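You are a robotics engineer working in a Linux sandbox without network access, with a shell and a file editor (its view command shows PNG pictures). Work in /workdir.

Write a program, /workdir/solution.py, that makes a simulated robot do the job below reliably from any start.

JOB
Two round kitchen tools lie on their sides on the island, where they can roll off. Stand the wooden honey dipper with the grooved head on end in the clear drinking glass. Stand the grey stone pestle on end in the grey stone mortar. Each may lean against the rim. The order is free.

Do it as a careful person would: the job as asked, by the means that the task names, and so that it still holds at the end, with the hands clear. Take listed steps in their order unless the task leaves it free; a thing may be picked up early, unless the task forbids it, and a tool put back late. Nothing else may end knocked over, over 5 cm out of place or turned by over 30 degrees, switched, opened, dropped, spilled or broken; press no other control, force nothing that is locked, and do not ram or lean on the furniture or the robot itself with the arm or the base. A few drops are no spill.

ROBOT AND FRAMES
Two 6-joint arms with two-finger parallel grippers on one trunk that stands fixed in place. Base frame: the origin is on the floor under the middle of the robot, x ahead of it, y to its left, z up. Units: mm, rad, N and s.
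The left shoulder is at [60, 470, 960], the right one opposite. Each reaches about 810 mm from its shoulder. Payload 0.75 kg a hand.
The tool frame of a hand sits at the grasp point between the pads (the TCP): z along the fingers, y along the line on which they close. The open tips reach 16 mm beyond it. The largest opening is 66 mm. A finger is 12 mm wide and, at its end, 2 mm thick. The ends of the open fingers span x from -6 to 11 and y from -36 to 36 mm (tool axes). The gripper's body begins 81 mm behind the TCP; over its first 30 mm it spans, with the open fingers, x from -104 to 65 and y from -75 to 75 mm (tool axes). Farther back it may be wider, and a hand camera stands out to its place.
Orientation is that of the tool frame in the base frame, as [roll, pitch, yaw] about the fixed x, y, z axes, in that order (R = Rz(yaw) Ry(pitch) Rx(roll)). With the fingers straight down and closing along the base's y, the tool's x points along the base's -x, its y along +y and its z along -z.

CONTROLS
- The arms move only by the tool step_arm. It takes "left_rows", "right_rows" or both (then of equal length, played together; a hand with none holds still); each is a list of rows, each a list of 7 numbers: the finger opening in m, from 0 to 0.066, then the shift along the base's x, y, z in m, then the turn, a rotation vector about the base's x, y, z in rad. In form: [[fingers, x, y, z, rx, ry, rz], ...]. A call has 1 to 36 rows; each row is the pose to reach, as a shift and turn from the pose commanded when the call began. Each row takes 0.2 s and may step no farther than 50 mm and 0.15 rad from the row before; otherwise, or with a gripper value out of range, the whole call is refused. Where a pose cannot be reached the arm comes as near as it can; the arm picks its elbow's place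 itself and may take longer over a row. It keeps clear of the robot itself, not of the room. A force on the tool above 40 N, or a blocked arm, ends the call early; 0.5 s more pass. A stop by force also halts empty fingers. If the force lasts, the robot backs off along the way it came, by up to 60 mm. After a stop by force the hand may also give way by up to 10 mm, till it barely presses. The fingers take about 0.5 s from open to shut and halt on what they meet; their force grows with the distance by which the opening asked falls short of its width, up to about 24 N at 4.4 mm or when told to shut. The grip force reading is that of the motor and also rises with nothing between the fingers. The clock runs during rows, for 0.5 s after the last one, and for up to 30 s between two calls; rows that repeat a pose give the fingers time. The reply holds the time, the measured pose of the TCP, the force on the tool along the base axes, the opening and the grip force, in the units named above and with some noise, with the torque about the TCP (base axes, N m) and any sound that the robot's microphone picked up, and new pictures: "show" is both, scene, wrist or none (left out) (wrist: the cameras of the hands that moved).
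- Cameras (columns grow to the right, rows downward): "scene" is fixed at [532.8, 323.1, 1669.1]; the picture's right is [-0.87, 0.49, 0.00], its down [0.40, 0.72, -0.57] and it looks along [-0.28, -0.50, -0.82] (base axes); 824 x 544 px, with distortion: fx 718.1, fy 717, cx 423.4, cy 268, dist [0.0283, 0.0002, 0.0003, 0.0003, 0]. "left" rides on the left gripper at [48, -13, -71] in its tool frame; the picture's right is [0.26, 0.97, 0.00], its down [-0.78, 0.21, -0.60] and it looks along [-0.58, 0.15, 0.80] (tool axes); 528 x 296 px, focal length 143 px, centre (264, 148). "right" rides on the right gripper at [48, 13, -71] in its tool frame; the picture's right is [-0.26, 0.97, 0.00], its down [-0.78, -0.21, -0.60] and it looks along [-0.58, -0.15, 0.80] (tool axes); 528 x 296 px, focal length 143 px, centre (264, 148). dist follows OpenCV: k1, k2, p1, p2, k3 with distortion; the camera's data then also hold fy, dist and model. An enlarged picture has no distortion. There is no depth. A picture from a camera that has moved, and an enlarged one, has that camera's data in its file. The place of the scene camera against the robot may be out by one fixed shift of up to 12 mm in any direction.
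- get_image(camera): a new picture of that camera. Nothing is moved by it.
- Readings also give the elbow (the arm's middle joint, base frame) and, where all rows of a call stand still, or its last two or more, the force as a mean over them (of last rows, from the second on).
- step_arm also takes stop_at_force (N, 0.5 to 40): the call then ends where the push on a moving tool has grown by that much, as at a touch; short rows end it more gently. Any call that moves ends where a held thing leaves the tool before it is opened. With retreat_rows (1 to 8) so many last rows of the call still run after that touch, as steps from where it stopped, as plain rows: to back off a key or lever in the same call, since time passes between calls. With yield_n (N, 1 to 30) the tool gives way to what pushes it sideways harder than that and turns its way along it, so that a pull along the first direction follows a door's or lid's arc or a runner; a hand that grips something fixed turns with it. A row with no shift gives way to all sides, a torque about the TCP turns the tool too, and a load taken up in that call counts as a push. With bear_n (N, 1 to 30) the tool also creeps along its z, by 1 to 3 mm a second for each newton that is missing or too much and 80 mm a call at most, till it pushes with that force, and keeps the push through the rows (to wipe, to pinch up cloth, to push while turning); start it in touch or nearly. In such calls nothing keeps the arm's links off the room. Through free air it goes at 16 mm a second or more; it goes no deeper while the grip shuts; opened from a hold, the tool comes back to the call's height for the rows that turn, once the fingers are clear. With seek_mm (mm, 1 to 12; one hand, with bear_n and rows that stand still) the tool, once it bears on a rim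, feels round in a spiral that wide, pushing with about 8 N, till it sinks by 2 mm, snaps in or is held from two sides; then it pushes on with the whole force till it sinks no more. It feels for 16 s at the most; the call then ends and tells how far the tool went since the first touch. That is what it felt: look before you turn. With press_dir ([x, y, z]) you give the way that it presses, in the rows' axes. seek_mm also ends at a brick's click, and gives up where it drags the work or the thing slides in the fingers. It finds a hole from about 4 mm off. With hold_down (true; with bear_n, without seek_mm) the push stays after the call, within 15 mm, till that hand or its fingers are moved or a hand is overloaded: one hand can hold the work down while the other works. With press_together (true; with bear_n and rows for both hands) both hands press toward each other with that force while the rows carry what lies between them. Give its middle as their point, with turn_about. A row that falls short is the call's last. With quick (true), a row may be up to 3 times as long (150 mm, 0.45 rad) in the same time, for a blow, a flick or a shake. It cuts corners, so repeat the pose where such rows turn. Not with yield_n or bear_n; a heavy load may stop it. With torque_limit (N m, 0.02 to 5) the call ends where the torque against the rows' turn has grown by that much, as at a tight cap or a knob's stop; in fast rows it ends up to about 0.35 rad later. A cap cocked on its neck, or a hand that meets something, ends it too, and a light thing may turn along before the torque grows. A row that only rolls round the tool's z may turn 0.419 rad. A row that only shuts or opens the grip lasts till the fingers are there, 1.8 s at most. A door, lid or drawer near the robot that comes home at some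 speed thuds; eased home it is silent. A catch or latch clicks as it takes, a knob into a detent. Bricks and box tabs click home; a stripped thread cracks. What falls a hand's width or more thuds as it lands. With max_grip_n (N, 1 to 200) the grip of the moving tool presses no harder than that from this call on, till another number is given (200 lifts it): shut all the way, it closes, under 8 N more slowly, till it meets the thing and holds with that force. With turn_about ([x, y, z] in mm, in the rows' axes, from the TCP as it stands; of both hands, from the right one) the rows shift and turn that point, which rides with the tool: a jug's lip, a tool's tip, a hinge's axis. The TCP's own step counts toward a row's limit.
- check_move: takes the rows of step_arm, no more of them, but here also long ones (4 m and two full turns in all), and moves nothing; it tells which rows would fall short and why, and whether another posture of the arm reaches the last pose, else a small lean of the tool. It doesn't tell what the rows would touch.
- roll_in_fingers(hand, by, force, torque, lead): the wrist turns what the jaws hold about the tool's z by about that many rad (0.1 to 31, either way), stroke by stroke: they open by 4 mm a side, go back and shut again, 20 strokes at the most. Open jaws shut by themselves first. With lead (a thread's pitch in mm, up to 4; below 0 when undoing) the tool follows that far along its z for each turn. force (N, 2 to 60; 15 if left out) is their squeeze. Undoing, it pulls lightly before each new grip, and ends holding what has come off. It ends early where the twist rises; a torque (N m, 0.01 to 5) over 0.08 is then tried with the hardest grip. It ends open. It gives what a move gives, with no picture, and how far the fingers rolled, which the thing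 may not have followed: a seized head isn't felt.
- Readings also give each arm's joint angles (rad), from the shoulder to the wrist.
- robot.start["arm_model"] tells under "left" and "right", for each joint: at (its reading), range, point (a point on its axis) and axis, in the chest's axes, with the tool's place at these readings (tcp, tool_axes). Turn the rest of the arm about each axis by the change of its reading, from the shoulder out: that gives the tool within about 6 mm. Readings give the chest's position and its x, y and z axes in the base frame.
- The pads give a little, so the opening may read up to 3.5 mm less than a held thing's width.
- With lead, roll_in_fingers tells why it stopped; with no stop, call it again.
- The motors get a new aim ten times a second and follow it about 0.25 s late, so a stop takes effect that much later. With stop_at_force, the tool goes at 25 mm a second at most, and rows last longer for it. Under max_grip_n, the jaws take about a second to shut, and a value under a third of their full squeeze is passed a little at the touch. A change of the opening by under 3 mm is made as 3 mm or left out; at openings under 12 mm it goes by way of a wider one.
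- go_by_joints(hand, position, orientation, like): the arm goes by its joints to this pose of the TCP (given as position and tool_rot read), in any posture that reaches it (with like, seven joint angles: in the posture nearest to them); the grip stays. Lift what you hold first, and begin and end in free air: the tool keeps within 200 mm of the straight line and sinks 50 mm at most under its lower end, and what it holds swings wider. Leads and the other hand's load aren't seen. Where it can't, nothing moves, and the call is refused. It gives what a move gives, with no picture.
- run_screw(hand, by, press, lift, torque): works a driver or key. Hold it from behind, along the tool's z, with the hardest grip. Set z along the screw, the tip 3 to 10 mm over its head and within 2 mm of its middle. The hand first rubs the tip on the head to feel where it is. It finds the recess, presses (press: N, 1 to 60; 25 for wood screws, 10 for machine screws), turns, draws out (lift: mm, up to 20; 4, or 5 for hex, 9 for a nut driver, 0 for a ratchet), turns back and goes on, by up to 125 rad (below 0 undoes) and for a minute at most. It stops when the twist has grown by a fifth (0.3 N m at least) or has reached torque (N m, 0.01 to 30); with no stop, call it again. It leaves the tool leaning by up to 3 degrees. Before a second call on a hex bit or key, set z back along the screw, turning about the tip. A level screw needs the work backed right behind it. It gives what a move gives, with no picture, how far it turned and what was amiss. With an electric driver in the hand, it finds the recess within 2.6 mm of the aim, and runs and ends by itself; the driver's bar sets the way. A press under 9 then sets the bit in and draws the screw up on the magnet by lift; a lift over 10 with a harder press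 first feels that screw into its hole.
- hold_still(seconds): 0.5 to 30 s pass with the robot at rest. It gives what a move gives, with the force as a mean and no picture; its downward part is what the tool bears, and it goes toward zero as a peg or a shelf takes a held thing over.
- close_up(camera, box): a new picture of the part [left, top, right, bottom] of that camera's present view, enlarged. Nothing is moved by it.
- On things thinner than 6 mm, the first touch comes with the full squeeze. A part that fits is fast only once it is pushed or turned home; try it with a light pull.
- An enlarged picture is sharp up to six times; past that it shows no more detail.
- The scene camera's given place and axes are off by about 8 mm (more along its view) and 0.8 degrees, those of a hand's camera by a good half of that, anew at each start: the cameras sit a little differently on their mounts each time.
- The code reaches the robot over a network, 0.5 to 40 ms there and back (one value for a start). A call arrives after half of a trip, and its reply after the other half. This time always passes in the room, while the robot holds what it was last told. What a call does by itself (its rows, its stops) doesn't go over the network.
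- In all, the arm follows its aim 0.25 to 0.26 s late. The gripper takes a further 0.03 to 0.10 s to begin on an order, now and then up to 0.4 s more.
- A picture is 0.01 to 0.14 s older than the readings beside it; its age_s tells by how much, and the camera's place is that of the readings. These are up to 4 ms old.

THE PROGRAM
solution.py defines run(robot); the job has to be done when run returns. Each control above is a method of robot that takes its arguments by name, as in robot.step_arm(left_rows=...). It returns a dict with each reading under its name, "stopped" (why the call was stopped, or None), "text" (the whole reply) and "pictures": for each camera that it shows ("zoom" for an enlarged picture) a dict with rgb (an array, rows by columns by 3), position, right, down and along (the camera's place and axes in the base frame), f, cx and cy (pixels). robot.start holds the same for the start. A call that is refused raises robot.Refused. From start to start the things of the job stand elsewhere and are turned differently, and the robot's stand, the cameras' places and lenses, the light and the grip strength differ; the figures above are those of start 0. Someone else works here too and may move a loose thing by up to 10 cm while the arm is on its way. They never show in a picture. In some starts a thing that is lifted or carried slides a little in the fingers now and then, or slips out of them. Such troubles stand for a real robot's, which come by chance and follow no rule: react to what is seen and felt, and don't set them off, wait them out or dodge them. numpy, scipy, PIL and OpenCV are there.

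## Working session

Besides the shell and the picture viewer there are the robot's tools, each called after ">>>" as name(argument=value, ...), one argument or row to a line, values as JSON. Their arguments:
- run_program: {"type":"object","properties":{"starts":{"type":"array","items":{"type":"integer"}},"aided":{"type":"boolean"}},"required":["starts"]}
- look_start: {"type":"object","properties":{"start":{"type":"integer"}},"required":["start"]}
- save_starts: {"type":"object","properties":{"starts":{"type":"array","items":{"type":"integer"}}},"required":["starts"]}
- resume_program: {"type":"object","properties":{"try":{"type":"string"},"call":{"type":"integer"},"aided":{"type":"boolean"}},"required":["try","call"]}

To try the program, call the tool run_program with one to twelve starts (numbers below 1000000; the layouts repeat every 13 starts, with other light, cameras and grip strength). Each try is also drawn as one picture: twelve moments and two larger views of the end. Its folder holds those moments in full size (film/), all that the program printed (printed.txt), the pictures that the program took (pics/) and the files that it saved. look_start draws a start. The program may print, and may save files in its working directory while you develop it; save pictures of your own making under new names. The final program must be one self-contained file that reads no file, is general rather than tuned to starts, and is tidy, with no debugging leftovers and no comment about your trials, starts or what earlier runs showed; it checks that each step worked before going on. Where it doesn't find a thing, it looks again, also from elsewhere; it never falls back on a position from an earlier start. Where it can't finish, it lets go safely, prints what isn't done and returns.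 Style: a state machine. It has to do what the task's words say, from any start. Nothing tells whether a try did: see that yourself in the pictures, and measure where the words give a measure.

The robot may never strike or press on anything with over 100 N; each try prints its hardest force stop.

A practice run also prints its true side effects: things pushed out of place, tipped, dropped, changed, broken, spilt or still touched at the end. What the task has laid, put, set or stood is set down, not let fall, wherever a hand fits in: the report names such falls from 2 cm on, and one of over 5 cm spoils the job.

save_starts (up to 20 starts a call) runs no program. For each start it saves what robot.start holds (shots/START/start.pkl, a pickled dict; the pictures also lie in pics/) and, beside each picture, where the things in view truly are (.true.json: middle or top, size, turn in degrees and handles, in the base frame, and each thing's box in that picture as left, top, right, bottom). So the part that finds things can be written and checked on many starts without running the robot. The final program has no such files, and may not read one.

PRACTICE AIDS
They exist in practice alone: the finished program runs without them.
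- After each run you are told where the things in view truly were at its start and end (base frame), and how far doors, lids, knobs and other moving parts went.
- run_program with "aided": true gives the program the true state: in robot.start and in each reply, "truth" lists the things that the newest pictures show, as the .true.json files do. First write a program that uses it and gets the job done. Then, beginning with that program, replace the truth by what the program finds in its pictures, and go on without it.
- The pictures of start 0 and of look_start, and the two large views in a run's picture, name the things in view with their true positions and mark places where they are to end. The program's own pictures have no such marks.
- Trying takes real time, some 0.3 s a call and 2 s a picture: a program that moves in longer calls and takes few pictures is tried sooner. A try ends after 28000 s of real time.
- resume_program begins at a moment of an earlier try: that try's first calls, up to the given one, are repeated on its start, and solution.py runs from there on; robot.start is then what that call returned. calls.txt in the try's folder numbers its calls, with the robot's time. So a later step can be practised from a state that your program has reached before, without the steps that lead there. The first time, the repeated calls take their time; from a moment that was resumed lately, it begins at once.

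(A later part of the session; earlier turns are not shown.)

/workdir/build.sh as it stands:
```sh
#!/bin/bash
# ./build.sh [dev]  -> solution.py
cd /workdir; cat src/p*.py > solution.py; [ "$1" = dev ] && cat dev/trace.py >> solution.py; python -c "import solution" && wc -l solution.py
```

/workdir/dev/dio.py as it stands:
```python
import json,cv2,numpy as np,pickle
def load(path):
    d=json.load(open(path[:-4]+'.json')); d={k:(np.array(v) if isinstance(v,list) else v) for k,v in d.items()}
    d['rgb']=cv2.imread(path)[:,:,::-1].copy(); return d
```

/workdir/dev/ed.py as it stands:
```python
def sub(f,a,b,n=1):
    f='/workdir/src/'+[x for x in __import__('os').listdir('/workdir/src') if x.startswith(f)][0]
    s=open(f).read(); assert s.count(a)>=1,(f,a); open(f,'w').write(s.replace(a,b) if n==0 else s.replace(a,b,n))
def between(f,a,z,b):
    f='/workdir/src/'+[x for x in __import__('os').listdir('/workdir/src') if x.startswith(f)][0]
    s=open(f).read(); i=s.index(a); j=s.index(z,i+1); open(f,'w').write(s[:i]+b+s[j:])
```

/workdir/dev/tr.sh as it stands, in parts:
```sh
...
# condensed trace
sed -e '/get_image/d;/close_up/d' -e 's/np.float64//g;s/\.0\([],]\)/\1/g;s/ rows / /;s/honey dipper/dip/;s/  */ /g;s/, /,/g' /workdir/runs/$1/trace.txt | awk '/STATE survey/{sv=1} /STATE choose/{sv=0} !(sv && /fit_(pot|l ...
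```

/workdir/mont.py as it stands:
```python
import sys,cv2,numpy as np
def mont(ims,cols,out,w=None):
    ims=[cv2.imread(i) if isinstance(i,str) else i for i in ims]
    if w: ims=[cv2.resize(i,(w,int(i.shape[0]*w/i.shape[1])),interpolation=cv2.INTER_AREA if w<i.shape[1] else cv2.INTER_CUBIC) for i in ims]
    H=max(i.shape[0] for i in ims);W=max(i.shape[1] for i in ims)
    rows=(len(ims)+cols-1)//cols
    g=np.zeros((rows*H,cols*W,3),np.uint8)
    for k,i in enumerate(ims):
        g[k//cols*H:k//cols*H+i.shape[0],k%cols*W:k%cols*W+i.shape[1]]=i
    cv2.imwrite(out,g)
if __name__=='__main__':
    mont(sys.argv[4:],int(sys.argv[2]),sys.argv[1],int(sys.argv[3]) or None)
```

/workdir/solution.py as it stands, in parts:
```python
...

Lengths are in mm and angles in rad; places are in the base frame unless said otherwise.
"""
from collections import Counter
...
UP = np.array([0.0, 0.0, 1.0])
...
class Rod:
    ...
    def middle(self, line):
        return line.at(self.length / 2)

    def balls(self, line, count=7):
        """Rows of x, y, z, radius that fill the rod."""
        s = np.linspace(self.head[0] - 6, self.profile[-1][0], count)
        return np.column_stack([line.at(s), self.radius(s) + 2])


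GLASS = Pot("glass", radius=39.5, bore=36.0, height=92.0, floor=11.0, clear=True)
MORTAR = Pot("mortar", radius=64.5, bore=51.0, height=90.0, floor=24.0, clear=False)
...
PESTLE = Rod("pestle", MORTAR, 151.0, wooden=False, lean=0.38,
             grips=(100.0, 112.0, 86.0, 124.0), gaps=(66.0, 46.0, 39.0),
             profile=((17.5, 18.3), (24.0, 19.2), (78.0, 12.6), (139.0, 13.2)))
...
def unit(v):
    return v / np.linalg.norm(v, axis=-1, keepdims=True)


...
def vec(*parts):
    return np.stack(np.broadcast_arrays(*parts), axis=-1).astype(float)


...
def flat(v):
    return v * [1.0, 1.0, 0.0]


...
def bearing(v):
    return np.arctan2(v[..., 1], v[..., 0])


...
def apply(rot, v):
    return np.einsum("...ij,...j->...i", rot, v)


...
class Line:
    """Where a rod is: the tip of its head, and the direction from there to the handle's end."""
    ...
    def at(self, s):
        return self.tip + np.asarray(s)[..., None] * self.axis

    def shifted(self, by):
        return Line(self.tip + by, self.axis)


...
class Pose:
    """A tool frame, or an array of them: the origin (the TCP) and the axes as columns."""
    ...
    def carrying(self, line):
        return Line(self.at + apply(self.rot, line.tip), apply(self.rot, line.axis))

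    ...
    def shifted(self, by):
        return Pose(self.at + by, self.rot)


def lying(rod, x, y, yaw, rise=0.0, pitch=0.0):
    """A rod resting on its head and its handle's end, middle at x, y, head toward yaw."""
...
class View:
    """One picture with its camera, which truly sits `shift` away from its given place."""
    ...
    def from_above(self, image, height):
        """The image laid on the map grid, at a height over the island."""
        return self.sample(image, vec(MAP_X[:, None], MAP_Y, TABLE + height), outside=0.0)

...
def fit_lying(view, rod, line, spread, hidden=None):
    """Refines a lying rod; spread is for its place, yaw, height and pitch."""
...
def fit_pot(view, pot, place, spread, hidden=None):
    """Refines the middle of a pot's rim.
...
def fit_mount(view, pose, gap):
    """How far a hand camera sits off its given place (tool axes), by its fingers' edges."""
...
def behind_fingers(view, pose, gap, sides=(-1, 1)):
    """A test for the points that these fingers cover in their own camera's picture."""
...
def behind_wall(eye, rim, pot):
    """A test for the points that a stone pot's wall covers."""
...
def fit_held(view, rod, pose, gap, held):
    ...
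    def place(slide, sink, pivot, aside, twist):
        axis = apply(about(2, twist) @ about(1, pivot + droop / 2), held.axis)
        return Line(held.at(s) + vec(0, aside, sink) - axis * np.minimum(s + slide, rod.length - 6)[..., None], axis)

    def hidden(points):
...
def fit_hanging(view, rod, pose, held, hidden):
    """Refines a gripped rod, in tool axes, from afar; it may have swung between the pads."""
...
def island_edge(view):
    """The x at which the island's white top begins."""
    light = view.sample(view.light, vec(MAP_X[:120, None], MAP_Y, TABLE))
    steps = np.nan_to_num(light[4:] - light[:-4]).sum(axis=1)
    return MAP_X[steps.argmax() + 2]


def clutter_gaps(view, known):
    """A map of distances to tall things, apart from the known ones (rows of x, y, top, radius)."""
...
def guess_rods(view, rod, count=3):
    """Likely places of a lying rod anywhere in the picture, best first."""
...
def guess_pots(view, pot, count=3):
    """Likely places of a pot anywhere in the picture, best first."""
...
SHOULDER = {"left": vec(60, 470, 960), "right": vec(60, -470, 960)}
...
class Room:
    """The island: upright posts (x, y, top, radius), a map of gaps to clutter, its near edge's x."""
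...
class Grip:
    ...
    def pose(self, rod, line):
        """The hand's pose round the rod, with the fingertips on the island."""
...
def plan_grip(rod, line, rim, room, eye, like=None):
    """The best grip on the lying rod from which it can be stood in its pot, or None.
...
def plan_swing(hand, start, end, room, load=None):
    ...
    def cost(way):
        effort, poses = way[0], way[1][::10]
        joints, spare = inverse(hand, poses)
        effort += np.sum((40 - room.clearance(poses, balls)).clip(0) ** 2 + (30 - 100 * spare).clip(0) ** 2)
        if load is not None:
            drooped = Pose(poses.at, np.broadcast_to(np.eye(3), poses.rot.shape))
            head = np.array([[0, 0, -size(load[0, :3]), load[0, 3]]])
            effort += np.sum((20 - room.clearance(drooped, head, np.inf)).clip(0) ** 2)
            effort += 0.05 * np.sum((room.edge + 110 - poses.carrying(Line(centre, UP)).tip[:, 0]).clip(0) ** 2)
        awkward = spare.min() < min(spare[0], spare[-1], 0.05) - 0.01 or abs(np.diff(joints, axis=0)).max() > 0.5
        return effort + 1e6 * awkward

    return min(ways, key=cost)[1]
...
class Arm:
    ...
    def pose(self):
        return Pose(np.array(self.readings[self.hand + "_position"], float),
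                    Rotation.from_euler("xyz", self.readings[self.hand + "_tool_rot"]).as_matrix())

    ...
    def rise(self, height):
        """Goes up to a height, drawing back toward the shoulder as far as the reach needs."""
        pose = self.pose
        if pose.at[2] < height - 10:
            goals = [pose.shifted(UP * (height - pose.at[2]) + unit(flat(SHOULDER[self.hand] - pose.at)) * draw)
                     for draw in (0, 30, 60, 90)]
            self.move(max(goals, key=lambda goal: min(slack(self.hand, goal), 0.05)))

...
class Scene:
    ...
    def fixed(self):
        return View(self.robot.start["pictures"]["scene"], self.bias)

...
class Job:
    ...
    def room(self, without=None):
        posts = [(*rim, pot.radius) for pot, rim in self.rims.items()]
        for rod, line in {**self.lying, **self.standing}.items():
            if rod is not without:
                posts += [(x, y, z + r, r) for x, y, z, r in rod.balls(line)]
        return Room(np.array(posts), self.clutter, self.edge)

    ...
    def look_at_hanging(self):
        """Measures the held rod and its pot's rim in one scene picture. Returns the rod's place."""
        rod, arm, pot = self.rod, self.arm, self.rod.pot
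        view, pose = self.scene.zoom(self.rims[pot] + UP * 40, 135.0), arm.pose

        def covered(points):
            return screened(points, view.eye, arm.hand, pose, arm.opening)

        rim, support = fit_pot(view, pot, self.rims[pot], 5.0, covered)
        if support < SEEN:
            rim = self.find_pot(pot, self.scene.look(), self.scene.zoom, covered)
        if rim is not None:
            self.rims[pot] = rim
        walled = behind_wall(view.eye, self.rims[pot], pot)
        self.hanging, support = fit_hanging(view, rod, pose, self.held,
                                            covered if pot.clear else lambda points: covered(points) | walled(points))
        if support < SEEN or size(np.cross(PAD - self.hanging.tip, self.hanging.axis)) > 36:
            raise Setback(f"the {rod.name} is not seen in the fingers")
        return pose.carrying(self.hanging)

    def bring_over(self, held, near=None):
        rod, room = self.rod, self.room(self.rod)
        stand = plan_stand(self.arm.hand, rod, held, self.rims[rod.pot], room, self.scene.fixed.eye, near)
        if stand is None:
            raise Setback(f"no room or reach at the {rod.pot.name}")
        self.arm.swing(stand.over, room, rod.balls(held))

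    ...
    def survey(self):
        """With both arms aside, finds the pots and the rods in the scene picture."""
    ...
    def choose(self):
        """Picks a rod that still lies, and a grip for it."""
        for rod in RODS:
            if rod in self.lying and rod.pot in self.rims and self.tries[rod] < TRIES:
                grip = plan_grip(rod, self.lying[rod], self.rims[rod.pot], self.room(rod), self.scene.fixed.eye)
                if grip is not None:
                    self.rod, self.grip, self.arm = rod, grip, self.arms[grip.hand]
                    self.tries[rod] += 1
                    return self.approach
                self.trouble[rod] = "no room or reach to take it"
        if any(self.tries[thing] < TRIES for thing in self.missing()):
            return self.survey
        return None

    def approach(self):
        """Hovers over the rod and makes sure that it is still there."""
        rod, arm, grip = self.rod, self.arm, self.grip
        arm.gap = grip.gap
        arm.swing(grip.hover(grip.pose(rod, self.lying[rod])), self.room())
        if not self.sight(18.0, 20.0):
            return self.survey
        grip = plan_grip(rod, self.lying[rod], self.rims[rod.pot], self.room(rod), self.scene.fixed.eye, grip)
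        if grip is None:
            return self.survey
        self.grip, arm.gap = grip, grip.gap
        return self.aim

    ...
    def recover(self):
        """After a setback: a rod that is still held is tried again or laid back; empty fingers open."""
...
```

```bash
cd /workdir && cat > /tmp/e.py <<'EOF'
import sys; sys.path.insert(0,'dev')
from ed import *
sub('p1','''        return Line(held.at(s) + vec(0, aside, sink) - axis * np.minimum(s + slide, rod.length - 6)[..., None], axis)
''','''        gripped = np.minimum(s + slide, rod.length - 6)[..., None]
        return Line(held.at(s) + vec(0, aside, sink) - axis * gripped, axis)
''')
sub('p2','''            effort += 0.05 * np.sum((room.edge + 110 - poses.carrying(Line(centre, UP)).tip[:, 0]).clip(0) ** 2)
        awkward = spare.min() < min(spare[0], spare[-1], 0.05) - 0.01 or abs(np.diff(joints, axis=0)).max() > 0.5
        return effort + 1e6 * awkward
''','''            inside = (poses.at + apply(poses.rot, centre))[:, 0] - room.edge
            effort += 0.05 * np.sum((110 - inside).clip(0) ** 2)
        cramped = spare.min() < min(spare[0], spare[-1], 0.05) - 0.01
        jumps = abs(np.diff(joints, axis=0)).max() > 0.5
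        return effort + 1e6 * (cramped or jumps)
''')
sub('p3','''            goals = [pose.shifted(UP * (height - pose.at[2]) + unit(flat(SHOULDER[self.hand] - pose.at)) * draw)
                     for draw in (0, 30, 60, 90)]
''','''            back = unit(flat(SHOULDER[self.hand] - pose.at))
            goals = [pose.shifted(UP * (height - pose.at[2]) + back * draw) for draw in (0, 30, 60, 90)]
''')
sub('p4','''        self.hanging, support = fit_hanging(view, rod, pose, self.held,
                                            covered if pot.clear else lambda points: covered(points) | walled(points))
''','''        hidden = covered if pot.clear else lambda points: covered(points) | walled(points)
        self.hanging, support = fit_hanging(view, rod, pose, self.held, hidden)
''')
sub('p4','''                grip = plan_grip(rod, self.lying[rod], self.rims[rod.pot], self.room(rod), self.scene.fixed.eye)
''','''                grip = self.grip_for(rod)
''')
sub('p4','''        grip = plan_grip(rod, self.lying[rod], self.rims[rod.pot], self.room(rod), self.scene.fixed.eye, grip)
''','''        grip = self.grip_for(rod, like=grip)
''')
sub('p4','''    def bring_over(self, held, near=None):
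''','''    def grip_for(self, rod, like=None):
        return plan_grip(rod, self.lying[rod], self.rims[rod.pot], self.room(rod), self.scene.fixed.eye, like)

    def bring_over(self, held, near=None):
''')
sub('p0','''Lengths are in mm and angles in rad; places are in the base frame unless said otherwise.
''','''A state machine (Job) takes one tool at a time:
survey -> choose -> approach -> aim -> straddle -> grasp -> lift -> carry -> line_up -> lower
-> sound -> set_down -> release -> survey. A step that fails its check leads to recover.

Lengths are in mm and angles in rad; places are in the base frame unless said otherwise.
''')
EOF
python /tmp/e.py && ./build.sh; awk 'length>110{print FILENAME":"FNR": "length}' src/*.py; grep -c "_say\|truth" solution.py; rm -rf /tmp/src_018; cp -r src /tmp/src_018
```

```text
1462 solution.py
0
```

>>> run_program(
  starts=[100,101,102,103,104,105,106,107,108,109,110,111],
)

```text
start 100: the program ran to its end; ended at 417 s after 273 calls; force stops 0; side effects: none; picture: runs/018_start100/film.png
truly, at the start (base frame, mm): honey dipper middle [406.0, -46.0, 912.0], turned -124.0 degrees; tumbler top [542.0, 172.0, 912.0], turned 173.0 degrees; pestle middle [409.0, -324.0, 919.0], turned -15.0 degrees; mortar top [556.0, -72.0, 924.0], turned -152.0 degrees; tumbler middle [542.0, 172.0, 946.0], turned 173.0 degrees; mortar middle [556.0, -72.0, 945.0], turned -152.0 degrees; piece of bread middle [699.0, -56.0, 980.0]
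truly, at the end (base frame, mm): honey dipper middle [564.0, 157.0, 980.0], turned 138.0 degrees; pestle middle [522.0, -85.0, 997.0], turned 24.0 degrees; mortar top [556.0, -72.0, 924.0], turned -152.0 degrees; parsley sprig middle [612.0, -478.0, 909.0], turned 94.0 degrees
lift: stopped in row 5 (right hand): the held thing left the tool; the commanded pose is now the measured one
lift: stopped in row 6 (right hand): the held thing left the tool; the commanded pose is now the measured one
lift: stopped in row 7 (right hand): the held thing left the tool; the commanded pose is now the measured one
The pestle stands in the mortar.
The honey dipper stands in the glass.

start 101: the program ran to its end; ended at 170 s after 122 calls; force stops 0; side effects: none; picture: runs/018_start101/film.png
truly, at the start (base frame, mm): honey dipper middle [346.0, 98.0, 912.0], turned -172.0 degrees; pestle middle [344.0, -273.0, 919.0], turned 113.0 degrees; mortar top [498.0, -226.0, 924.0], turned 152.0 degrees; mortar middle [498.0, -226.0, 945.0], turned 152.0 degrees; tumbler middle [465.0, -30.0, 946.0], turned -82.0 degrees; parsley sprig middle [562.0, -478.0, 909.0], turned 94.0 degrees; piece of bread middle [649.0, -55.0, 980.0]; piece of bread middle [649.0, -74.0, 961.0]; piece of bread middle [664.0, -92.0, 971.0]; piece of bread middle [673.0, -75.0, 968.0]; parsley sprig middle [612.0, -435.0, 909.0], turned 86.0 degrees
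truly, at the end (base frame, mm): honey dipper middle [468.0, -54.0, 978.0], turned 105.0 degrees; tumbler top [465.0, -30.0, 912.0], turned -82.0 degrees; pestle middle [533.0, -234.0, 996.0], turned 166.0 degrees; parsley sprig middle [562.0, -478.0, 909.0], turned 94.0 degrees; mortar middle [498.0, -226.0, 945.0], turned 153.0 degrees; parsley sprig middle [612.0, -435.0, 909.0], turned 86.0 degrees
The pestle stands in the mortar.
The honey dipper stands in the glass.

start 102: the program ran to its end; ended at 164 s after 92 calls; force stops 0; side effects: none; picture: runs/018_start102/film.png
truly, at the start (base frame, mm): honey dipper middle [368.0, -36.0, 912.0], turned -57.0 degrees; tumbler top [509.0, -59.0, 912.0], turned 88.0 degrees; pestle middle [504.0, -203.0, 919.0], turned -173.0 degrees; mortar top [547.0, -323.0, 924.0], turned 101.0 degrees; mortar middle [547.0, -323.0, 945.0], turned 101.0 degrees; tumbler middle [509.0, -59.0, 946.0], turned 88.0 degrees; parsley sprig middle [612.0, -478.0, 909.0], turned 94.0 degrees; parsley sprig middle [662.0, -435.0, 909.0], turned 86.0 degrees; piece of bread middle [699.0, -56.0, 980.0]
truly, at the end (base frame, mm): honey dipper middle [524.0, -40.0, 979.0], turned -124.0 degrees; tumbler top [509.0, -59.0, 912.0], turned 88.0 degrees; pestle middle [504.0, -203.0, 919.0], turned -173.0 degrees; mortar top [547.0, -323.0, 924.0], turned 101.0 degrees; mortar middle [547.0, -323.0, 945.0], turned 101.0 degrees; parsley sprig middle [612.0, -478.0, 909.0], turned 94.0 degrees
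aim: the honey dipper is not under the hand
NOT DONE: the pestle is not seen standing in the mortar (no room or reach to take it).
The honey dipper stands in the glass.

start 103: the program ran to its end; ended at 193 s after 127 calls; force stops 0; side effects: none; picture: runs/018_start103/film.png
truly, at the start (base frame, mm): honey dipper middle [400.0, 25.0, 912.0], turned -20.0 degrees; tumbler top [484.0, 202.0, 912.0], turned 40.0 degrees; pestle middle [327.0, -296.0, 919.0], turned 58.0 degrees; mortar top [529.0, -254.0, 924.0], turned -25.0 degrees; mortar middle [529.0, -254.0, 945.0], turned -25.0 degrees; tumbler middle [484.0, 202.0, 946.0], turned 40.0 degrees; piece of bread middle [649.0, -74.0, 961.0]; piece of bread middle [649.0, -55.0, 980.0]; piece of bread middle [664.0, -92.0, 971.0]; piece of bread middle [655.0, -53.0, 961.0]; piece of bread middle [664.0, -24.0, 974.0]; piece of bread middle [673.0, -75.0, 968.0]; piece of bread middle [684.0, -104.0, 956.0]; parsley sprig middle [612.0, -435.0, 909.0], turned 86.0 degrees; piece of bread middle [691.0, 8.0, 977.0]; piece of bread middle [683.0, 1.0, 956.0]
truly, at the end (base frame, mm): honey dipper middle [492.0, 181.0, 977.0], turned 124.0 degrees; pestle middle [536.0, -218.0, 998.0], turned -97.0 degrees; mortar top [529.0, -254.0, 924.0], turned -25.0 degrees; parsley sprig middle [562.0, -478.0, 909.0], turned 94.0 degrees; mortar middle [529.0, -254.0, 945.0], turned -25.0 degrees; tumbler middle [484.0, 202.0, 946.0], turned 40.0 degrees; parsley sprig middle [612.0, -435.0, 909.0], turned 86.0 degrees
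The pestle stands in the mortar.
The honey dipper stands in the glass.

start 104: the program ran to its end; ended at 286 s after 191 calls; force stops 0; side effects: none; picture: runs/018_start104/film.png
truly, at the start (base frame, mm): honey dipper middle [346.0, 33.0, 912.0], turned 94.0 degrees; tumbler top [529.0, 34.0, 912.0], turned -7.0 degrees; pestle middle [391.0, -225.0, 919.0], turned 57.0 degrees; mortar top [535.0, -214.0, 924.0], turned -172.0 degrees; mortar middle [535.0, -214.0, 945.0], turned -172.0 degrees; tumbler middle [529.0, 34.0, 946.0], turned -7.0 degrees; piece of bread middle [699.0, -74.0, 961.0]; piece of bread middle [699.0, -55.0, 980.0]; piece of bread middle [714.0, -92.0, 971.0]; parsley sprig middle [612.0, -478.0, 909.0], turned 94.0 degrees; piece of bread middle [709.0, -85.0, 953.0]
truly, at the end (base frame, mm): honey dipper middle [499.0, 23.0, 978.0], turned 26.0 degrees; tumbler top [529.0, 34.0, 912.0], turned -7.0 degrees; pestle middle [544.0, -178.0, 995.0], turned -97.0 degrees; mortar middle [535.0, -211.0, 945.0], turned -175.0 degrees; parsley sprig middle [612.0, -478.0, 909.0], turned 94.0 degrees
lift: stopped in row 5 (right hand): the held thing left the tool; the commanded pose is now the measured one
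carry: stopped in row 23 (right hand): the held thing left the tool; the commanded pose is now the measured one
The pestle stands in the mortar.
The honey dipper stands in the glass.

start 105: the program ran to its end; ended at 209 s after 147 calls; force stops 0; side effects: none; picture: runs/018_start105/film.png
truly, at the start (base frame, mm): honey dipper middle [312.0, 85.0, 912.0], turned -65.0 degrees; pestle middle [316.0, -134.0, 919.0], turned 82.0 degrees; mortar top [514.0, -23.0, 924.0], turned -30.0 degrees; tumbler middle [465.0, 162.0, 946.0], turned -35.0 degrees; mortar middle [514.0, -23.0, 945.0], turned -30.0 degrees; piece of bread middle [649.0, -5.0, 980.0]; piece of bread middle [649.0, -24.0, 961.0]; piece of bread middle [664.0, -42.0, 971.0]; piece of bread middle [655.0, -3.0, 961.0]; piece of bread middle [673.0, -25.0, 968.0]; piece of bread middle [664.0, 26.0, 974.0]; piece of bread middle [684.0, -54.0, 956.0]; piece of bread middle [687.0, 1.0, 981.0]; piece of bread middle [682.0, -40.0, 939.0]
truly, at the end (base frame, mm): honey dipper middle [481.0, 145.0, 978.0], turned 134.0 degrees; pestle middle [480.0, -42.0, 994.0], turned 31.0 degrees; mortar top [514.0, -23.0, 924.0], turned -30.0 degrees; parsley sprig middle [562.0, -428.0, 909.0], turned 94.0 degrees; tumbler middle [465.0, 162.0, 946.0], turned -35.0 degrees; parsley sprig middle [612.0, -385.0, 909.0], turned 86.0 degrees
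aim: the pestle is not under the hand
The pestle stands in the mortar.
The honey dipper stands in the glass.

start 106: the program ran to its end; ended at 188 s after 128 calls; force stops 0; side effects: none; picture: runs/018_start106/film.png
truly, at the start (base frame, mm): honey dipper middle [351.0, 64.0, 912.0], turned -82.0 degrees; pestle middle [357.0, -243.0, 919.0], turned -59.0 degrees; mortar top [510.0, -115.0, 924.0], turned 103.0 degrees; tumbler middle [448.0, 91.0, 946.0], turned 138.0 degrees; mortar middle [510.0, -115.0, 945.0], turned 103.0 degrees; parsley sprig middle [562.0, -428.0, 909.0], turned 94.0 degrees; piece of bread middle [649.0, -6.0, 980.0]; piece of bread middle [664.0, 26.0, 974.0]; piece of bread middle [649.0, -24.0, 961.0]; piece of bread middle [655.0, -3.0, 961.0]; parsley sprig middle [612.0, -385.0, 909.0], turned 86.0 degrees; piece of bread middle [664.0, -42.0, 971.0]; piece of bread middle [691.0, 58.0, 977.0]; piece of bread middle [673.0, -25.0, 968.0]; piece of bread middle [683.0, 51.0, 956.0]; piece of bread middle [687.0, 1.0, 981.0]
truly, at the end (base frame, mm): honey dipper middle [458.0, 72.0, 977.0], turned 108.0 degrees; tumbler top [448.0, 91.0, 912.0], turned 138.0 degrees; pestle middle [521.0, -81.0, 997.0], turned -118.0 degrees; mortar top [510.0, -115.0, 924.0], turned 102.0 degrees; parsley sprig middle [562.0, -428.0, 909.0], turned 94.0 degrees
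The pestle stands in the mortar.
The honey dipper stands in the glass.

start 107: the program ran to its end; ended at 225 s after 144 calls; force stops 0; side effects: none; picture: runs/018_start107/film.png
truly, at the start (base frame, mm): honey dipper middle [390.0, -23.0, 912.0], turned 75.0 degrees; tumbler top [508.0, 120.0, 912.0], turned 24.0 degrees; pestle middle [332.0, -272.0, 919.0], turned -32.0 degrees; mortar top [521.0, -172.0, 924.0], turned 58.0 degrees; tumbler middle [508.0, 120.0, 946.0], turned 24.0 degrees; mortar middle [521.0, -172.0, 945.0], turned 58.0 degrees; piece of bread middle [649.0, -55.0, 980.0]; piece of bread middle [664.0, -24.0, 974.0]; piece of bread middle [649.0, -74.0, 961.0]; piece of bread middle [655.0, -53.0, 961.0]; parsley sprig middle [562.0, -478.0, 909.0], turned 94.0 degrees; piece of bread middle [664.0, -92.0, 971.0]; piece of bread middle [691.0, 8.0, 977.0]; piece of bread middle [683.0, 1.0, 956.0]; piece of bread middle [673.0, -75.0, 968.0]; piece of bread middle [687.0, -49.0, 981.0]
truly, at the end (base frame, mm): honey dipper middle [485.0, 100.0, 977.0], turned 36.0 degrees; tumbler top [508.0, 120.0, 912.0], turned 24.0 degrees; pestle middle [490.0, -145.0, 995.0], turned -41.0 degrees; mortar top [521.0, -172.0, 924.0], turned 58.0 degrees; parsley sprig middle [562.0, -478.0, 909.0], turned 94.0 degrees; parsley sprig middle [612.0, -435.0, 909.0], turned 86.0 degrees; mortar middle [521.0, -172.0, 945.0], turned 58.0 degrees
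aim: the pestle is not under the hand
The pestle stands in the mortar.
The honey dipper stands in the glass.

start 108: the program ran to its end; ended at 197 s after 128 calls; force stops 0; side effects: none; picture: runs/018_start108/film.png
truly, at the start (base frame, mm): honey dipper middle [352.0, -10.0, 912.0], turned -57.0 degrees; tumbler top [514.0, 79.0, 912.0], turned -12.0 degrees; pestle middle [334.0, -329.0, 919.0], turned -113.0 degrees; mortar top [515.0, -195.0, 924.0], turned -67.0 degrees; mortar middle [515.0, -195.0, 945.0], turned -67.0 degrees; tumbler middle [514.0, 79.0, 946.0], turned -12.0 degrees; piece of bread middle [649.0, -105.0, 980.0]; piece of bread middle [664.0, -142.0, 971.0]; piece of bread middle [649.0, -91.0, 950.0]; piece of bread middle [655.0, -66.0, 950.0]; piece of bread middle [673.0, -125.0, 968.0]; piece of bread middle [664.0, -74.0, 974.0]; piece of bread middle [684.0, -154.0, 956.0]; piece of bread middle [687.0, -99.0, 981.0]; piece of bread middle [691.0, -42.0, 977.0]; piece of bread middle [683.0, -49.0, 956.0]
truly, at the end (base frame, mm): honey dipper middle [516.0, 56.0, 978.0], turned 101.0 degrees; tumbler top [514.0, 79.0, 912.0], turned -12.0 degrees; pestle middle [550.0, -189.0, 995.0], turned -168.0 degrees; mortar top [516.0, -195.0, 924.0], turned -67.0 degrees; parsley sprig middle [562.0, -528.0, 909.0], turned 94.0 degrees; mortar middle [516.0, -195.0, 945.0], turned -67.0 degrees; parsley sprig middle [612.0, -485.0, 909.0], turned 86.0 degrees
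The pestle stands in the mortar.
The honey dipper stands in the glass.

start 109: the program ran to its end; ended at 238 s after 149 calls; force stops 0; side effects: none; picture: runs/018_start109/film.png
truly, at the start (base frame, mm): honey dipper middle [385.0, -18.0, 912.0], turned -40.0 degrees; tumbler top [414.0, 127.0, 912.0], turned -53.0 degrees; pestle middle [379.0, -175.0, 919.0], turned 64.0 degrees; mortar top [526.0, -177.0, 924.0], turned 5.0 degrees; tumbler middle [414.0, 127.0, 946.0], turned -53.0 degrees; mortar middle [526.0, -177.0, 945.0], turned 5.0 degrees; piece of bread middle [649.0, -56.0, 980.0]; piece of bread middle [664.0, -24.0, 974.0]; piece of bread middle [664.0, -92.0, 971.0]
truly, at the end (base frame, mm): honey dipper middle [434.0, 106.0, 976.0], turned 131.0 degrees; tumbler top [414.0, 127.0, 912.0], turned -53.0 degrees; pestle middle [538.0, -161.0, 984.0], turned -118.0 degrees; parsley sprig middle [562.0, -478.0, 909.0], turned 94.0 degrees; tumbler middle [414.0, 127.0, 946.0], turned -53.0 degrees; parsley sprig middle [612.0, -435.0, 909.0], turned 86.0 degrees; mortar middle [526.0, -177.0, 945.0], turned 5.0 degrees
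aim: the honey dipper is not under the hand
The pestle stands in the mortar.
The honey dipper stands in the glass.

start 110: the program ran to its end; ended at 178 s after 125 calls; force stops 0; side effects: none; picture: runs/018_start110/film.png
truly, at the start (base frame, mm): honey dipper middle [322.0, 40.0, 912.0], turned -114.0 degrees; tumbler top [460.0, 131.0, 912.0], turned 162.0 degrees; pestle middle [320.0, -180.0, 919.0], turned 69.0 degrees; mortar top [500.0, -223.0, 924.0], turned 72.0 degrees; tumbler middle [460.0, 131.0, 946.0], turned 162.0 degrees; mortar middle [500.0, -223.0, 945.0], turned 72.0 degrees; parsley sprig middle [562.0, -428.0, 909.0], turned 94.0 degrees; piece of bread middle [649.0, -5.0, 980.0]; piece of bread middle [649.0, -24.0, 961.0]; piece of bread middle [655.0, -3.0, 961.0]; piece of bread middle [664.0, 26.0, 974.0]; piece of bread middle [664.0, -42.0, 971.0]; parsley sprig middle [612.0, -385.0, 909.0], turned 86.0 degrees; piece of bread middle [673.0, -25.0, 968.0]; piece of bread middle [691.0, 58.0, 977.0]; piece of bread middle [684.0, -54.0, 956.0]
truly, at the end (base frame, mm): honey dipper middle [476.0, 112.0, 980.0], turned 128.0 degrees; pestle middle [478.0, -226.0, 981.0], turned 23.0 degrees; mortar top [500.0, -223.0, 924.0], turned 72.0 degrees; parsley sprig middle [562.0, -428.0, 909.0], turned 94.0 degrees; mortar middle [500.0, -223.0, 945.0], turned 72.0 degrees; parsley sprig middle [612.0, -385.0, 909.0], turned 86.0 degrees; tumbler middle [460.0, 131.0, 946.0], turned 162.0 degrees
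set_down: stopped in row 3 (right hand): the held thing left the tool; the commanded pose is now the measured one
The pestle stands in the mortar.
The honey dipper stands in the glass.

start 111: the program ran to its end; ended at 173 s after 121 calls; force stops 0; side effects: none; picture: runs/018_start111/film.png
truly, at the start (base frame, mm): honey dipper middle [334.0, 138.0, 912.0], turned 30.0 degrees; tumbler top [528.0, 190.0, 912.0], turned -35.0 degrees; pestle middle [364.0, -210.0, 919.0], turned 54.0 degrees; mortar top [511.0, -9.0, 924.0], turned -95.0 degrees; mortar middle [511.0, -9.0, 945.0], turned -95.0 degrees; tumbler middle [528.0, 190.0, 946.0], turned -35.0 degrees; piece of bread middle [649.0, -6.0, 980.0]; piece of bread middle [649.0, -24.0, 961.0]; piece of bread middle [649.0, 9.0, 950.0]; piece of bread middle [664.0, -42.0, 971.0]; piece of bread middle [659.0, -35.0, 953.0]; piece of bread middle [664.0, 26.0, 974.0]; piece of bread middle [673.0, -25.0, 968.0]; piece of bread middle [655.0, 34.0, 950.0]; piece of bread middle [684.0, -54.0, 956.0]; piece of bread middle [687.0, 1.0, 981.0]
truly, at the end (base frame, mm): honey dipper middle [552.0, 188.0, 979.0], turned 179.0 degrees; tumbler top [528.0, 190.0, 912.0], turned -35.0 degrees; pestle middle [484.0, -38.0, 993.0], turned 48.0 degrees; mortar top [511.0, -9.0, 924.0], turned -95.0 degrees; parsley sprig middle [562.0, -428.0, 909.0], turned 94.0 degrees; parsley sprig middle [612.0, -385.0, 909.0], turned 86.0 degrees; tumbler middle [528.0, 190.0, 946.0], turned -35.0 degrees
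The pestle stands in the mortar.
The honey dipper stands in the glass.
```

View /workdir/runs/018_start102/film.png

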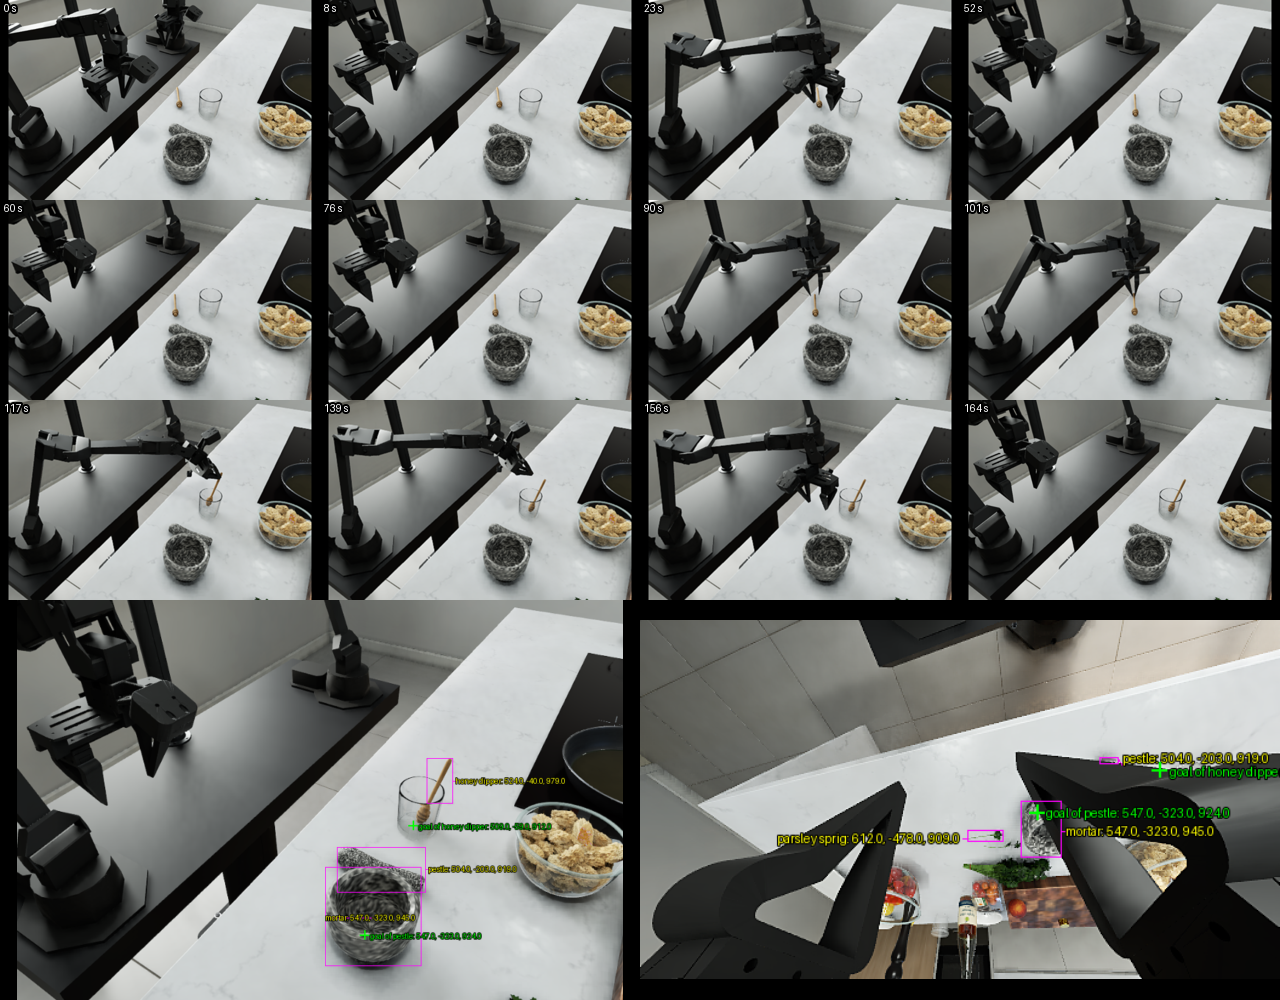

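```bash
cd /workdir; ls runs/018_start102/pics | grep png | tr '\n' ' '; cat t9.py; cat t19.py; cat dev/layouts.py
```

```text
000_left.png 000_right.png 000_scene.png 004_scene.png 005_zoom.png 006_zoom.png 007_zoom.png 008_zoom.png 009_zoom.png 010_zoom.png 011_zoom.png 015_right.png 020_right.png 022_right.png 026_scene.png 027_zoom.png 028_zoom.png 029_zoom.png 030_zoom.png 031_zoom.png 032_zoom.png 033_zoom.png 034_zoom.png 035_zoom.png 039_right.png 044_right.png 046_right.png 055_right.png 065_right.png 068_right.png 069_zoom.png 073_right.png 075_zoom.png 098_scene.png 099_zoom.png 100_zoom.png 101_zoom.png 102_zoom.png 103_zoom.png 104_zoom.png 105_zoom.png 106_zoom.png 107_zoom.png 110_right.png import sys,time,glob; sys.path.insert(0,'dev')
from dio import *; from layouts import layout
exec(''.join(open(f).read() for f in sorted(glob.glob('src/p[012]*.py'))))
rng=np.random.default_rng(1)
def setup(s,rod,move):
    o=layout(s); eye=np.array(pickle.load(open(f'shots/{s}/start.pkl','rb'))['pictures']['scene']['position'])
    pots={GLASS:vec(*o['tumbler'][0][:2],992),MORTAR:vec(*o['mortar'][0][:2],990)}
    L={r:lying(r,*o[r.name][0][:2],np.radians(o[r.name][1])) for r in RODS}
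    posts=[(*c,p.radius) for p,c in pots.items()]+[(x,y,z+r,r) for k in RODS if k is not rod for x,y,z,r in k.balls(L[k])]
    room=Room(np.array(posts),np.hypot(MAP_X[:,None]-706,MAP_Y+46)-95,270)
    line=L[rod]
    while move:
        d=rng.uniform(-90,90,2); line=lying(rod,*(np.array(o[rod.name][0][:2])+d),np.radians(o[rod.name][1])+rng.normal()*.6)
        if rod.balls(line)[:,0].min()>290 and room.clearance(Pose(np.zeros(3),np.eye(3)),rod.balls(line),99)>2: break
    return line,pots[rod.pot],room,eye
def stand(g,rod,held,rim,room,eye):
    st=plan_stand(g.hand,rod,held,rim,room,eye)
    if st is None: return -1,-1,-1
    ax=st.over.carrying(held).axis; leant=Pose(seat(rod,ax,rim)-apply(st.over.rot,held.at(rod.head[0])),st.over.rot)
    return room.clearance(leant,hand_balls(2*rod.radius(110)+16)),slack(g.hand,st.over),1-screened(st.over.to_base(held.at(np.linspace(5,85,6))),eye,g.hand,st.over,20).mean()
def info(rod,line,rim,room,eye):
    g=plan_grip(rod,line,rim,room,eye)
    if g is None: return None,
    P=g.pose(rod,line); held=held_line(P,line); ax=apply(about(1,-g.side*0.8),held.axis); sw=Line(held.at(g.s)-ax*g.s,ax)
    return g,room.clearance(P,hand_balls(g.gap),8),slack(g.hand,P,P.shifted(UP*LOW),g.hover(P)),*stand(g,rod,held,rim,room,eye),*(stand(g,rod,sw,rim,room,eye) if rod is PESTLE else (0,0,0))
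for s in range(13):
    for rod in RODS:
        t=time.time(); g,*v=info(rod,*setup(s,rod,False))
        print(s,rod.name[:3],g.hand[0],g.side,*[float(x) for x in(g.s,g.tilt,g.gap,g.roll,g.skew,g.draw)],'| %.0f %.2f | %.0f %.2f %.1f | %.0f %.2f %.1f'%tuple(v))
print(time.time()-t)
if len(sys.argv)>1:
  for rod in RODS:
    R=[info(rod,*setup(s%13,rod,True)) for s in range(78)]
    print(rod.name,'none',sum(r[0] is None for r in R),'side-',sum(r[0] is not None and r[0].side<0 for r in R)); print(np.percentile([r[1:] for r in R if r[0]],[2,10,25],axis=0).round(2))
import sys,time,glob; sys.path.insert(0,'dev')
from dio import *; from layouts import layout
from multiprocessing import Pool
exec(''.join(open(f).read() for f in sorted(glob.glob('src/p[012]*.py'))))
def setup(k,rod):
    s=k%13; rng=np.random.default_rng(k)
    o=layout(s); eye=np.array(pickle.load(open(f'shots/{s}/start.pkl','rb'))['pictures']['scene']['position'])
    pots={GLASS:vec(*o['tumbler'][0][:2],992),MORTAR:vec(*o['mortar'][0][:2],990)}
    L={r:lying(r,*o[r.name][0][:2],np.radians(o[r.name][1])) for r in RODS}
    posts=[(*c,p.radius) for p,c in pots.items()]+[(x,y,z+r,r) for k in RODS if k is not rod for x,y,z,r in k.balls(L[k])]
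    room=Room(np.array(posts),np.hypot(MAP_X[:,None]-706,MAP_Y+46)-95,270)
    while 1:
        d=level(rng.uniform(0,7))[:2]*rng.uniform(50,100); line=lying(rod,*(np.array(o[rod.name][0][:2])+d),np.radians(o[rod.name][1])+rng.normal()*.2)
        if rod.balls(line)[:,0].min()>280 and room.clearance(Pose(np.zeros(3),np.eye(3)),rod.balls(line),99)>0: break
    return line,pots[rod.pot],room,eye
def one(a):
    k,rod=a[0],RODS[a[1]]; line,rim,room,eye=setup(k,rod); t=time.process_time(); g=plan_grip(rod,line,rim,room,eye); t=time.process_time()-t
    awk=g is None or g.gap not in rod.gaps or t>1.2
    if awk: print(k%13,rod.name[:3],rod.middle(line)[:2].round(),'%.0f'%np.degrees(bearing(-line.axis)),g and [g.hand[0],g.side,*[round(float(x),2) for x in(g.s,g.tilt,g.gap,g.roll,g.skew,g.draw)]],'%.1fs'%t,flush=True)
    return g is None
with Pool(2) as p: R=p.map(one,list(product(range(390),(0,1))))
print(sum(R),len(R))
import json
def layout(s):
    o={}
    for c in ['scene','left','right']:
      for ss in (s%13,s%13+13):
        try: t=json.load(open(f'/workdir/shots/{ss}/pics/000_{c}.true.json'))
        except: continue
        for th in t['things']:
            if 'centre' in th and th['name'] in('honey dipper','pestle','mortar','tumbler'): o[th['name']]=(th['centre'],th['yaw'])
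    return o
```

```bash
cd /workdir && cat > t25.py <<'EOF'
import sys,pickle,numpy as np,cv2
sys.path.insert(0,'dev')
from dio import load
from solution import *
P='runs/018_start102/pics/'
v=View(load(P+'004_scene.png'))
m,s=fit_pot(View(load(P+'005_zoom.png')),MORTAR,guess_pots(v,MORTAR)[0],7.); print('mortar',m.round(),s)
g,s=fit_pot(View(load(P+'006_zoom.png')),GLASS,guess_pots(v,GLASS)[0],7.); print('glass',g.round(),s)
hid=behind_wall(v.eye,m,MORTAR)
for k,gs in enumerate(guess_rods(v,PESTLE)):
    z=View(load(P+f'{7+k:03d}_zoom.png')); print('guess',PESTLE.middle(gs).round(),np.degrees(bearing(-gs.axis)).round())
    for l in (gs,lying(PESTLE,*PESTLE.middle(gs)[:2],bearing(gs.axis))):
        l,s=fit_lying(z,PESTLE,l,(10.,.12,1.,.01),hid); print('  ',PESTLE.middle(l).round(),np.degrees(bearing(-l.axis)).round(),round(s,2))
posts=[(*m,64.5),(*g,39.5)]
line=lying(PESTLE,504+m[0]-547,-203+m[1]+323,np.radians(-173))
cl=clutter_gaps(v,np.array(posts+[(x,y,z+r,r) for x,y,z,r in PESTLE.balls(line)]))
for name,c in(('clutter',cl),('none',cl*0+500)):
    room=Room(np.array(posts),c,island_edge(v))
    for d in([0,0],[5,0],[10,0],[15,0],[20,0],[0,-8],[0,8]):
        l=line.shifted(np.r_[d,0]); print(name,d,plan_grip(PESTLE,l,m+np.r_[d,0],Room(np.array(posts)+np.r_[d,0,0],c,320),v.eye))
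im=np.ascontiguousarray(v.from_above(v.rgb,50).astype(np.uint8)[:,:,::-1]); im[cl<0]=im[cl<0]*0.5+[0,0,120]
cv2.imwrite('m.png',cv2.resize(im[::-1,::-1],None,fx=1.5,fy=1.5))
EOF
python t25.py | sed 's/np.float64//g' | cut -c1-170
```

```text
mortar [ 557. -319.  990.] 0.49382716049382713
glass [518. -56. 992.] 0.0
guess [ 330. -296.  917.] -90.0
   [ 330. -296.  917.] -90.0 0.0
   [ 330. -296.  917.] 90.0 0.0
guess [ 508. -194.  917.] -172.0
   [ 511. -196.  917.] -173.0 0.77
   [ 507. -182.  917.] 9.0 0.42
guess [676. 160. 917.] 90.0
   [676. 160. 917.] 90.0 0.0
   [676. 160. 917.] -90.0 0.0
clutter [0, 0] Grip(hand='right', side=-1, s=100.0, tilt=-0.15, gap=46.0, roll=(-0.15), skew=(0.0), draw=(35.0))
clutter [5, 0] Grip(hand='right', side=-1, s=100.0, tilt=-0.15, gap=46.0, roll=(-0.15), skew=(0.0), draw=(35.0))
clutter [10, 0] Grip(hand='right', side=-1, s=100.0, tilt=-0.15, gap=46.0, roll=(-0.15), skew=(0.0), draw=(35.0))
clutter [15, 0] Grip(hand='right', side=-1, s=100.0, tilt=-0.15, gap=46.0, roll=(-0.15), skew=(0.12), draw=(35.0))
clutter [20, 0] Grip(hand='right', side=-1, s=100.0, tilt=-0.15, gap=46.0, roll=(0.0), skew=(0.0), draw=(35.0))
clutter [0, -8] Grip(hand='right', side=-1, s=100.0, tilt=-0.15, gap=46.0, roll=(-0.15), skew=(0.0), draw=(35.0))
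clutter [0, 8] Grip(hand='right', side=-1, s=100.0, tilt=-0.15, gap=46.0, roll=(-0.15), skew=(0.0), draw=(35.0))
none [0, 0] Grip(hand='right', side=-1, s=100.0, tilt=-0.15, gap=46.0, roll=(-0.15), skew=(0.0), draw=(35.0))
none [5, 0] Grip(hand='right', side=-1, s=100.0, tilt=-0.15, gap=46.0, roll=(-0.15), skew=(0.0), draw=(35.0))
none [10, 0] Grip(hand='right', side=-1, s=100.0, tilt=-0.15, gap=46.0, roll=(-0.15), skew=(0.0), draw=(35.0))
none [15, 0] Grip(hand='right', side=-1, s=100.0, tilt=-0.15, gap=46.0, roll=(-0.15), skew=(0.12), draw=(35.0))
none [20, 0] Grip(hand='right', side=-1, s=100.0, tilt=-0.15, gap=46.0, roll=(0.0), skew=(0.0), draw=(35.0))
none [0, -8] Grip(hand='right', side=-1, s=100.0, tilt=-0.15, gap=46.0, roll=(-0.15), skew=(0.0), draw=(35.0))
none [0, 8] Grip(hand='right', side=-1, s=100.0, tilt=-0.15, gap=46.0, roll=(-0.15), skew=(0.0), draw=(35.0))
```

```bash
cd /workdir && head -16 runs/018_start102/calls.txt | cut -c1-170; tail -22 runs/018_start102/calls.txt | cut -c1-170; P=runs/018_start102/pics; python mont.py m.png 5 360 $P/00[5-9]_zoom.png $P/01[01]_zoom.png $P/015_right.png $P/110_right.png
```

```text
1 5.8 s step_arm
2 8.2 s step_arm
3 8.2 s get_image
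4 8.4 s close_up
5 8.6 s close_up
6 8.9 s close_up
7 11.5 s close_up
8 12.2 s close_up
9 13.0 s close_up
10 16.2 s close_up
11 23.0 s step_arm
12 23.0 s get_image
13 32.3 s step_arm
14 41.0 s step_arm
15 41.0 s get_image
16 43.0 s step_arm
71 130.3 s step_arm
72 131.4 s step_arm
73 132.6 s step_arm
74 133.7 s step_arm
75 134.4 s step_arm
76 135.6 s step_arm
77 136.7 s step_arm
78 139.0 s step_arm
79 145.0 s step_arm
80 145.0 s get_image
81 145.1 s close_up
82 145.3 s close_up
83 145.4 s close_up
84 145.6 s close_up
85 145.7 s close_up
86 147.7 s close_up
87 148.1 s close_up
88 148.6 s close_up
89 149.1 s close_up
90 155.5 s step_arm
91 155.6 s get_image
92 164.3 s step_arm
```

View /workdir/m.png

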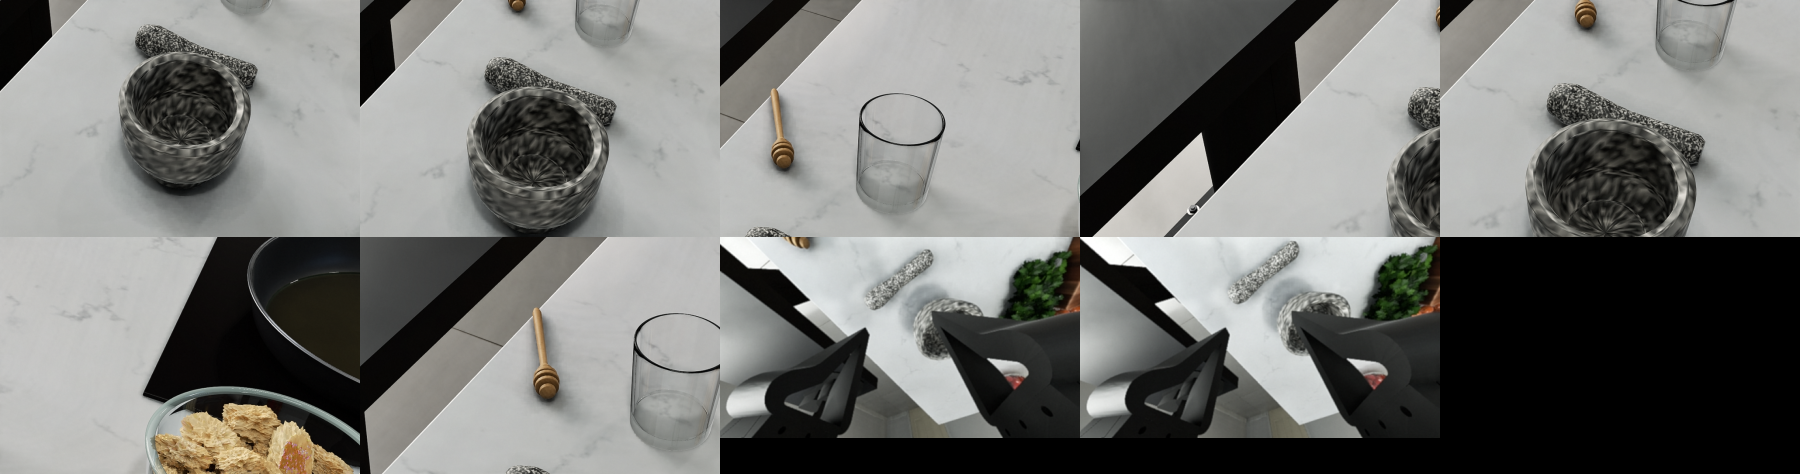

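```bash
cd /workdir && cat >> dev/dio.py <<'EOF'
def pose_of(pic,hand):
    from solution import Pose
    s=1 if hand=='left' else -1
    A=np.array([[0.26*s,0.97,0],[-0.78,0.21*s,-0.60],[-0.58,0.15*s,0.80]]); B=np.array([pic[k] for k in('right','down','along')])
    u,_,vt=np.linalg.svd(B.T@A); R=u@vt
    return Pose(np.array(pic['position'])-R@[48,-13*s,-71],R)
EOF
cat > t25.py <<'EOF'
import sys,pickle,numpy as np,cv2
sys.path.insert(0,'dev')
from dio import *
from solution import *
P='runs/018_start102/pics/'
v=View(load(P+'004_scene.png')); G=guess_pots(v,MORTAR); print('guesses',np.round(G))
z=View(load(P+'005_zoom.png'))
for sp in(7.,10.,14.): print(sp,fit_pot(z,MORTAR,G[0],sp))
m,s=fit_pot(View(load(P+'006_zoom.png')),MORTAR,G[1],7.); print('mortar2',m.round(),s)
g,s=fit_pot(View(load(P+'007_zoom.png')),GLASS,guess_pots(v,GLASS)[0],7.); print('glass',g.round(),s)
p0=load(P+'000_right.png'); mount=fit_mount(View(p0),pose_of(p0,'right'),65.9)
for f in('015','110'):
    p=load(P+f+'_right.png'); pose=pose_of(p,'right'); h=View(p,pose.rot@mount); cov=behind_fingers(h,pose,66)
    for gs in guess_rods(h,PESTLE):
        for l in (gs,lying(PESTLE,*PESTLE.middle(gs)[:2],bearing(gs.axis))):
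            l,s=fit_lying(h,PESTLE,l,(10.,.12,1.,.01),cov)
            if s>.6: print(f,PESTLE.middle(l).round(),np.degrees(bearing(-l.axis)).round(),round(s,2))
EOF
python t25.py | sed 's/np.float64//g' | cut -c1-170
```

```text
guesses [[ 570. -352.  990.]
 [ 548. -296.  990.]
 [ 798.  376.  990.]]
7.0 (array([ 557.45304554, -319.20296106,  990.        ]), (0.49382716049382713))
10.0 (array([ 557.50422119, -319.12847879,  990.        ]), (0.49382716049382713))
14.0 (array([ 557.5146341 , -318.99770393,  990.        ]), (0.49382716049382713))
mortar2 [ 551. -307.  990.] 0.37037037037037035
glass [518. -54. 992.] 0.9523809523809523
015 [ 504. -193.  917.] -174.0 0.95
015 [ 503. -191.  917.] 3.0 0.79
015 [ 735. -357.  917.] -102.0 0.62
110 [ 503. -193.  917.] -174.0 0.95
110 [ 501. -191.  917.] 2.0 0.76
110 [ 740. -359.  917.] 82.0 0.66
```

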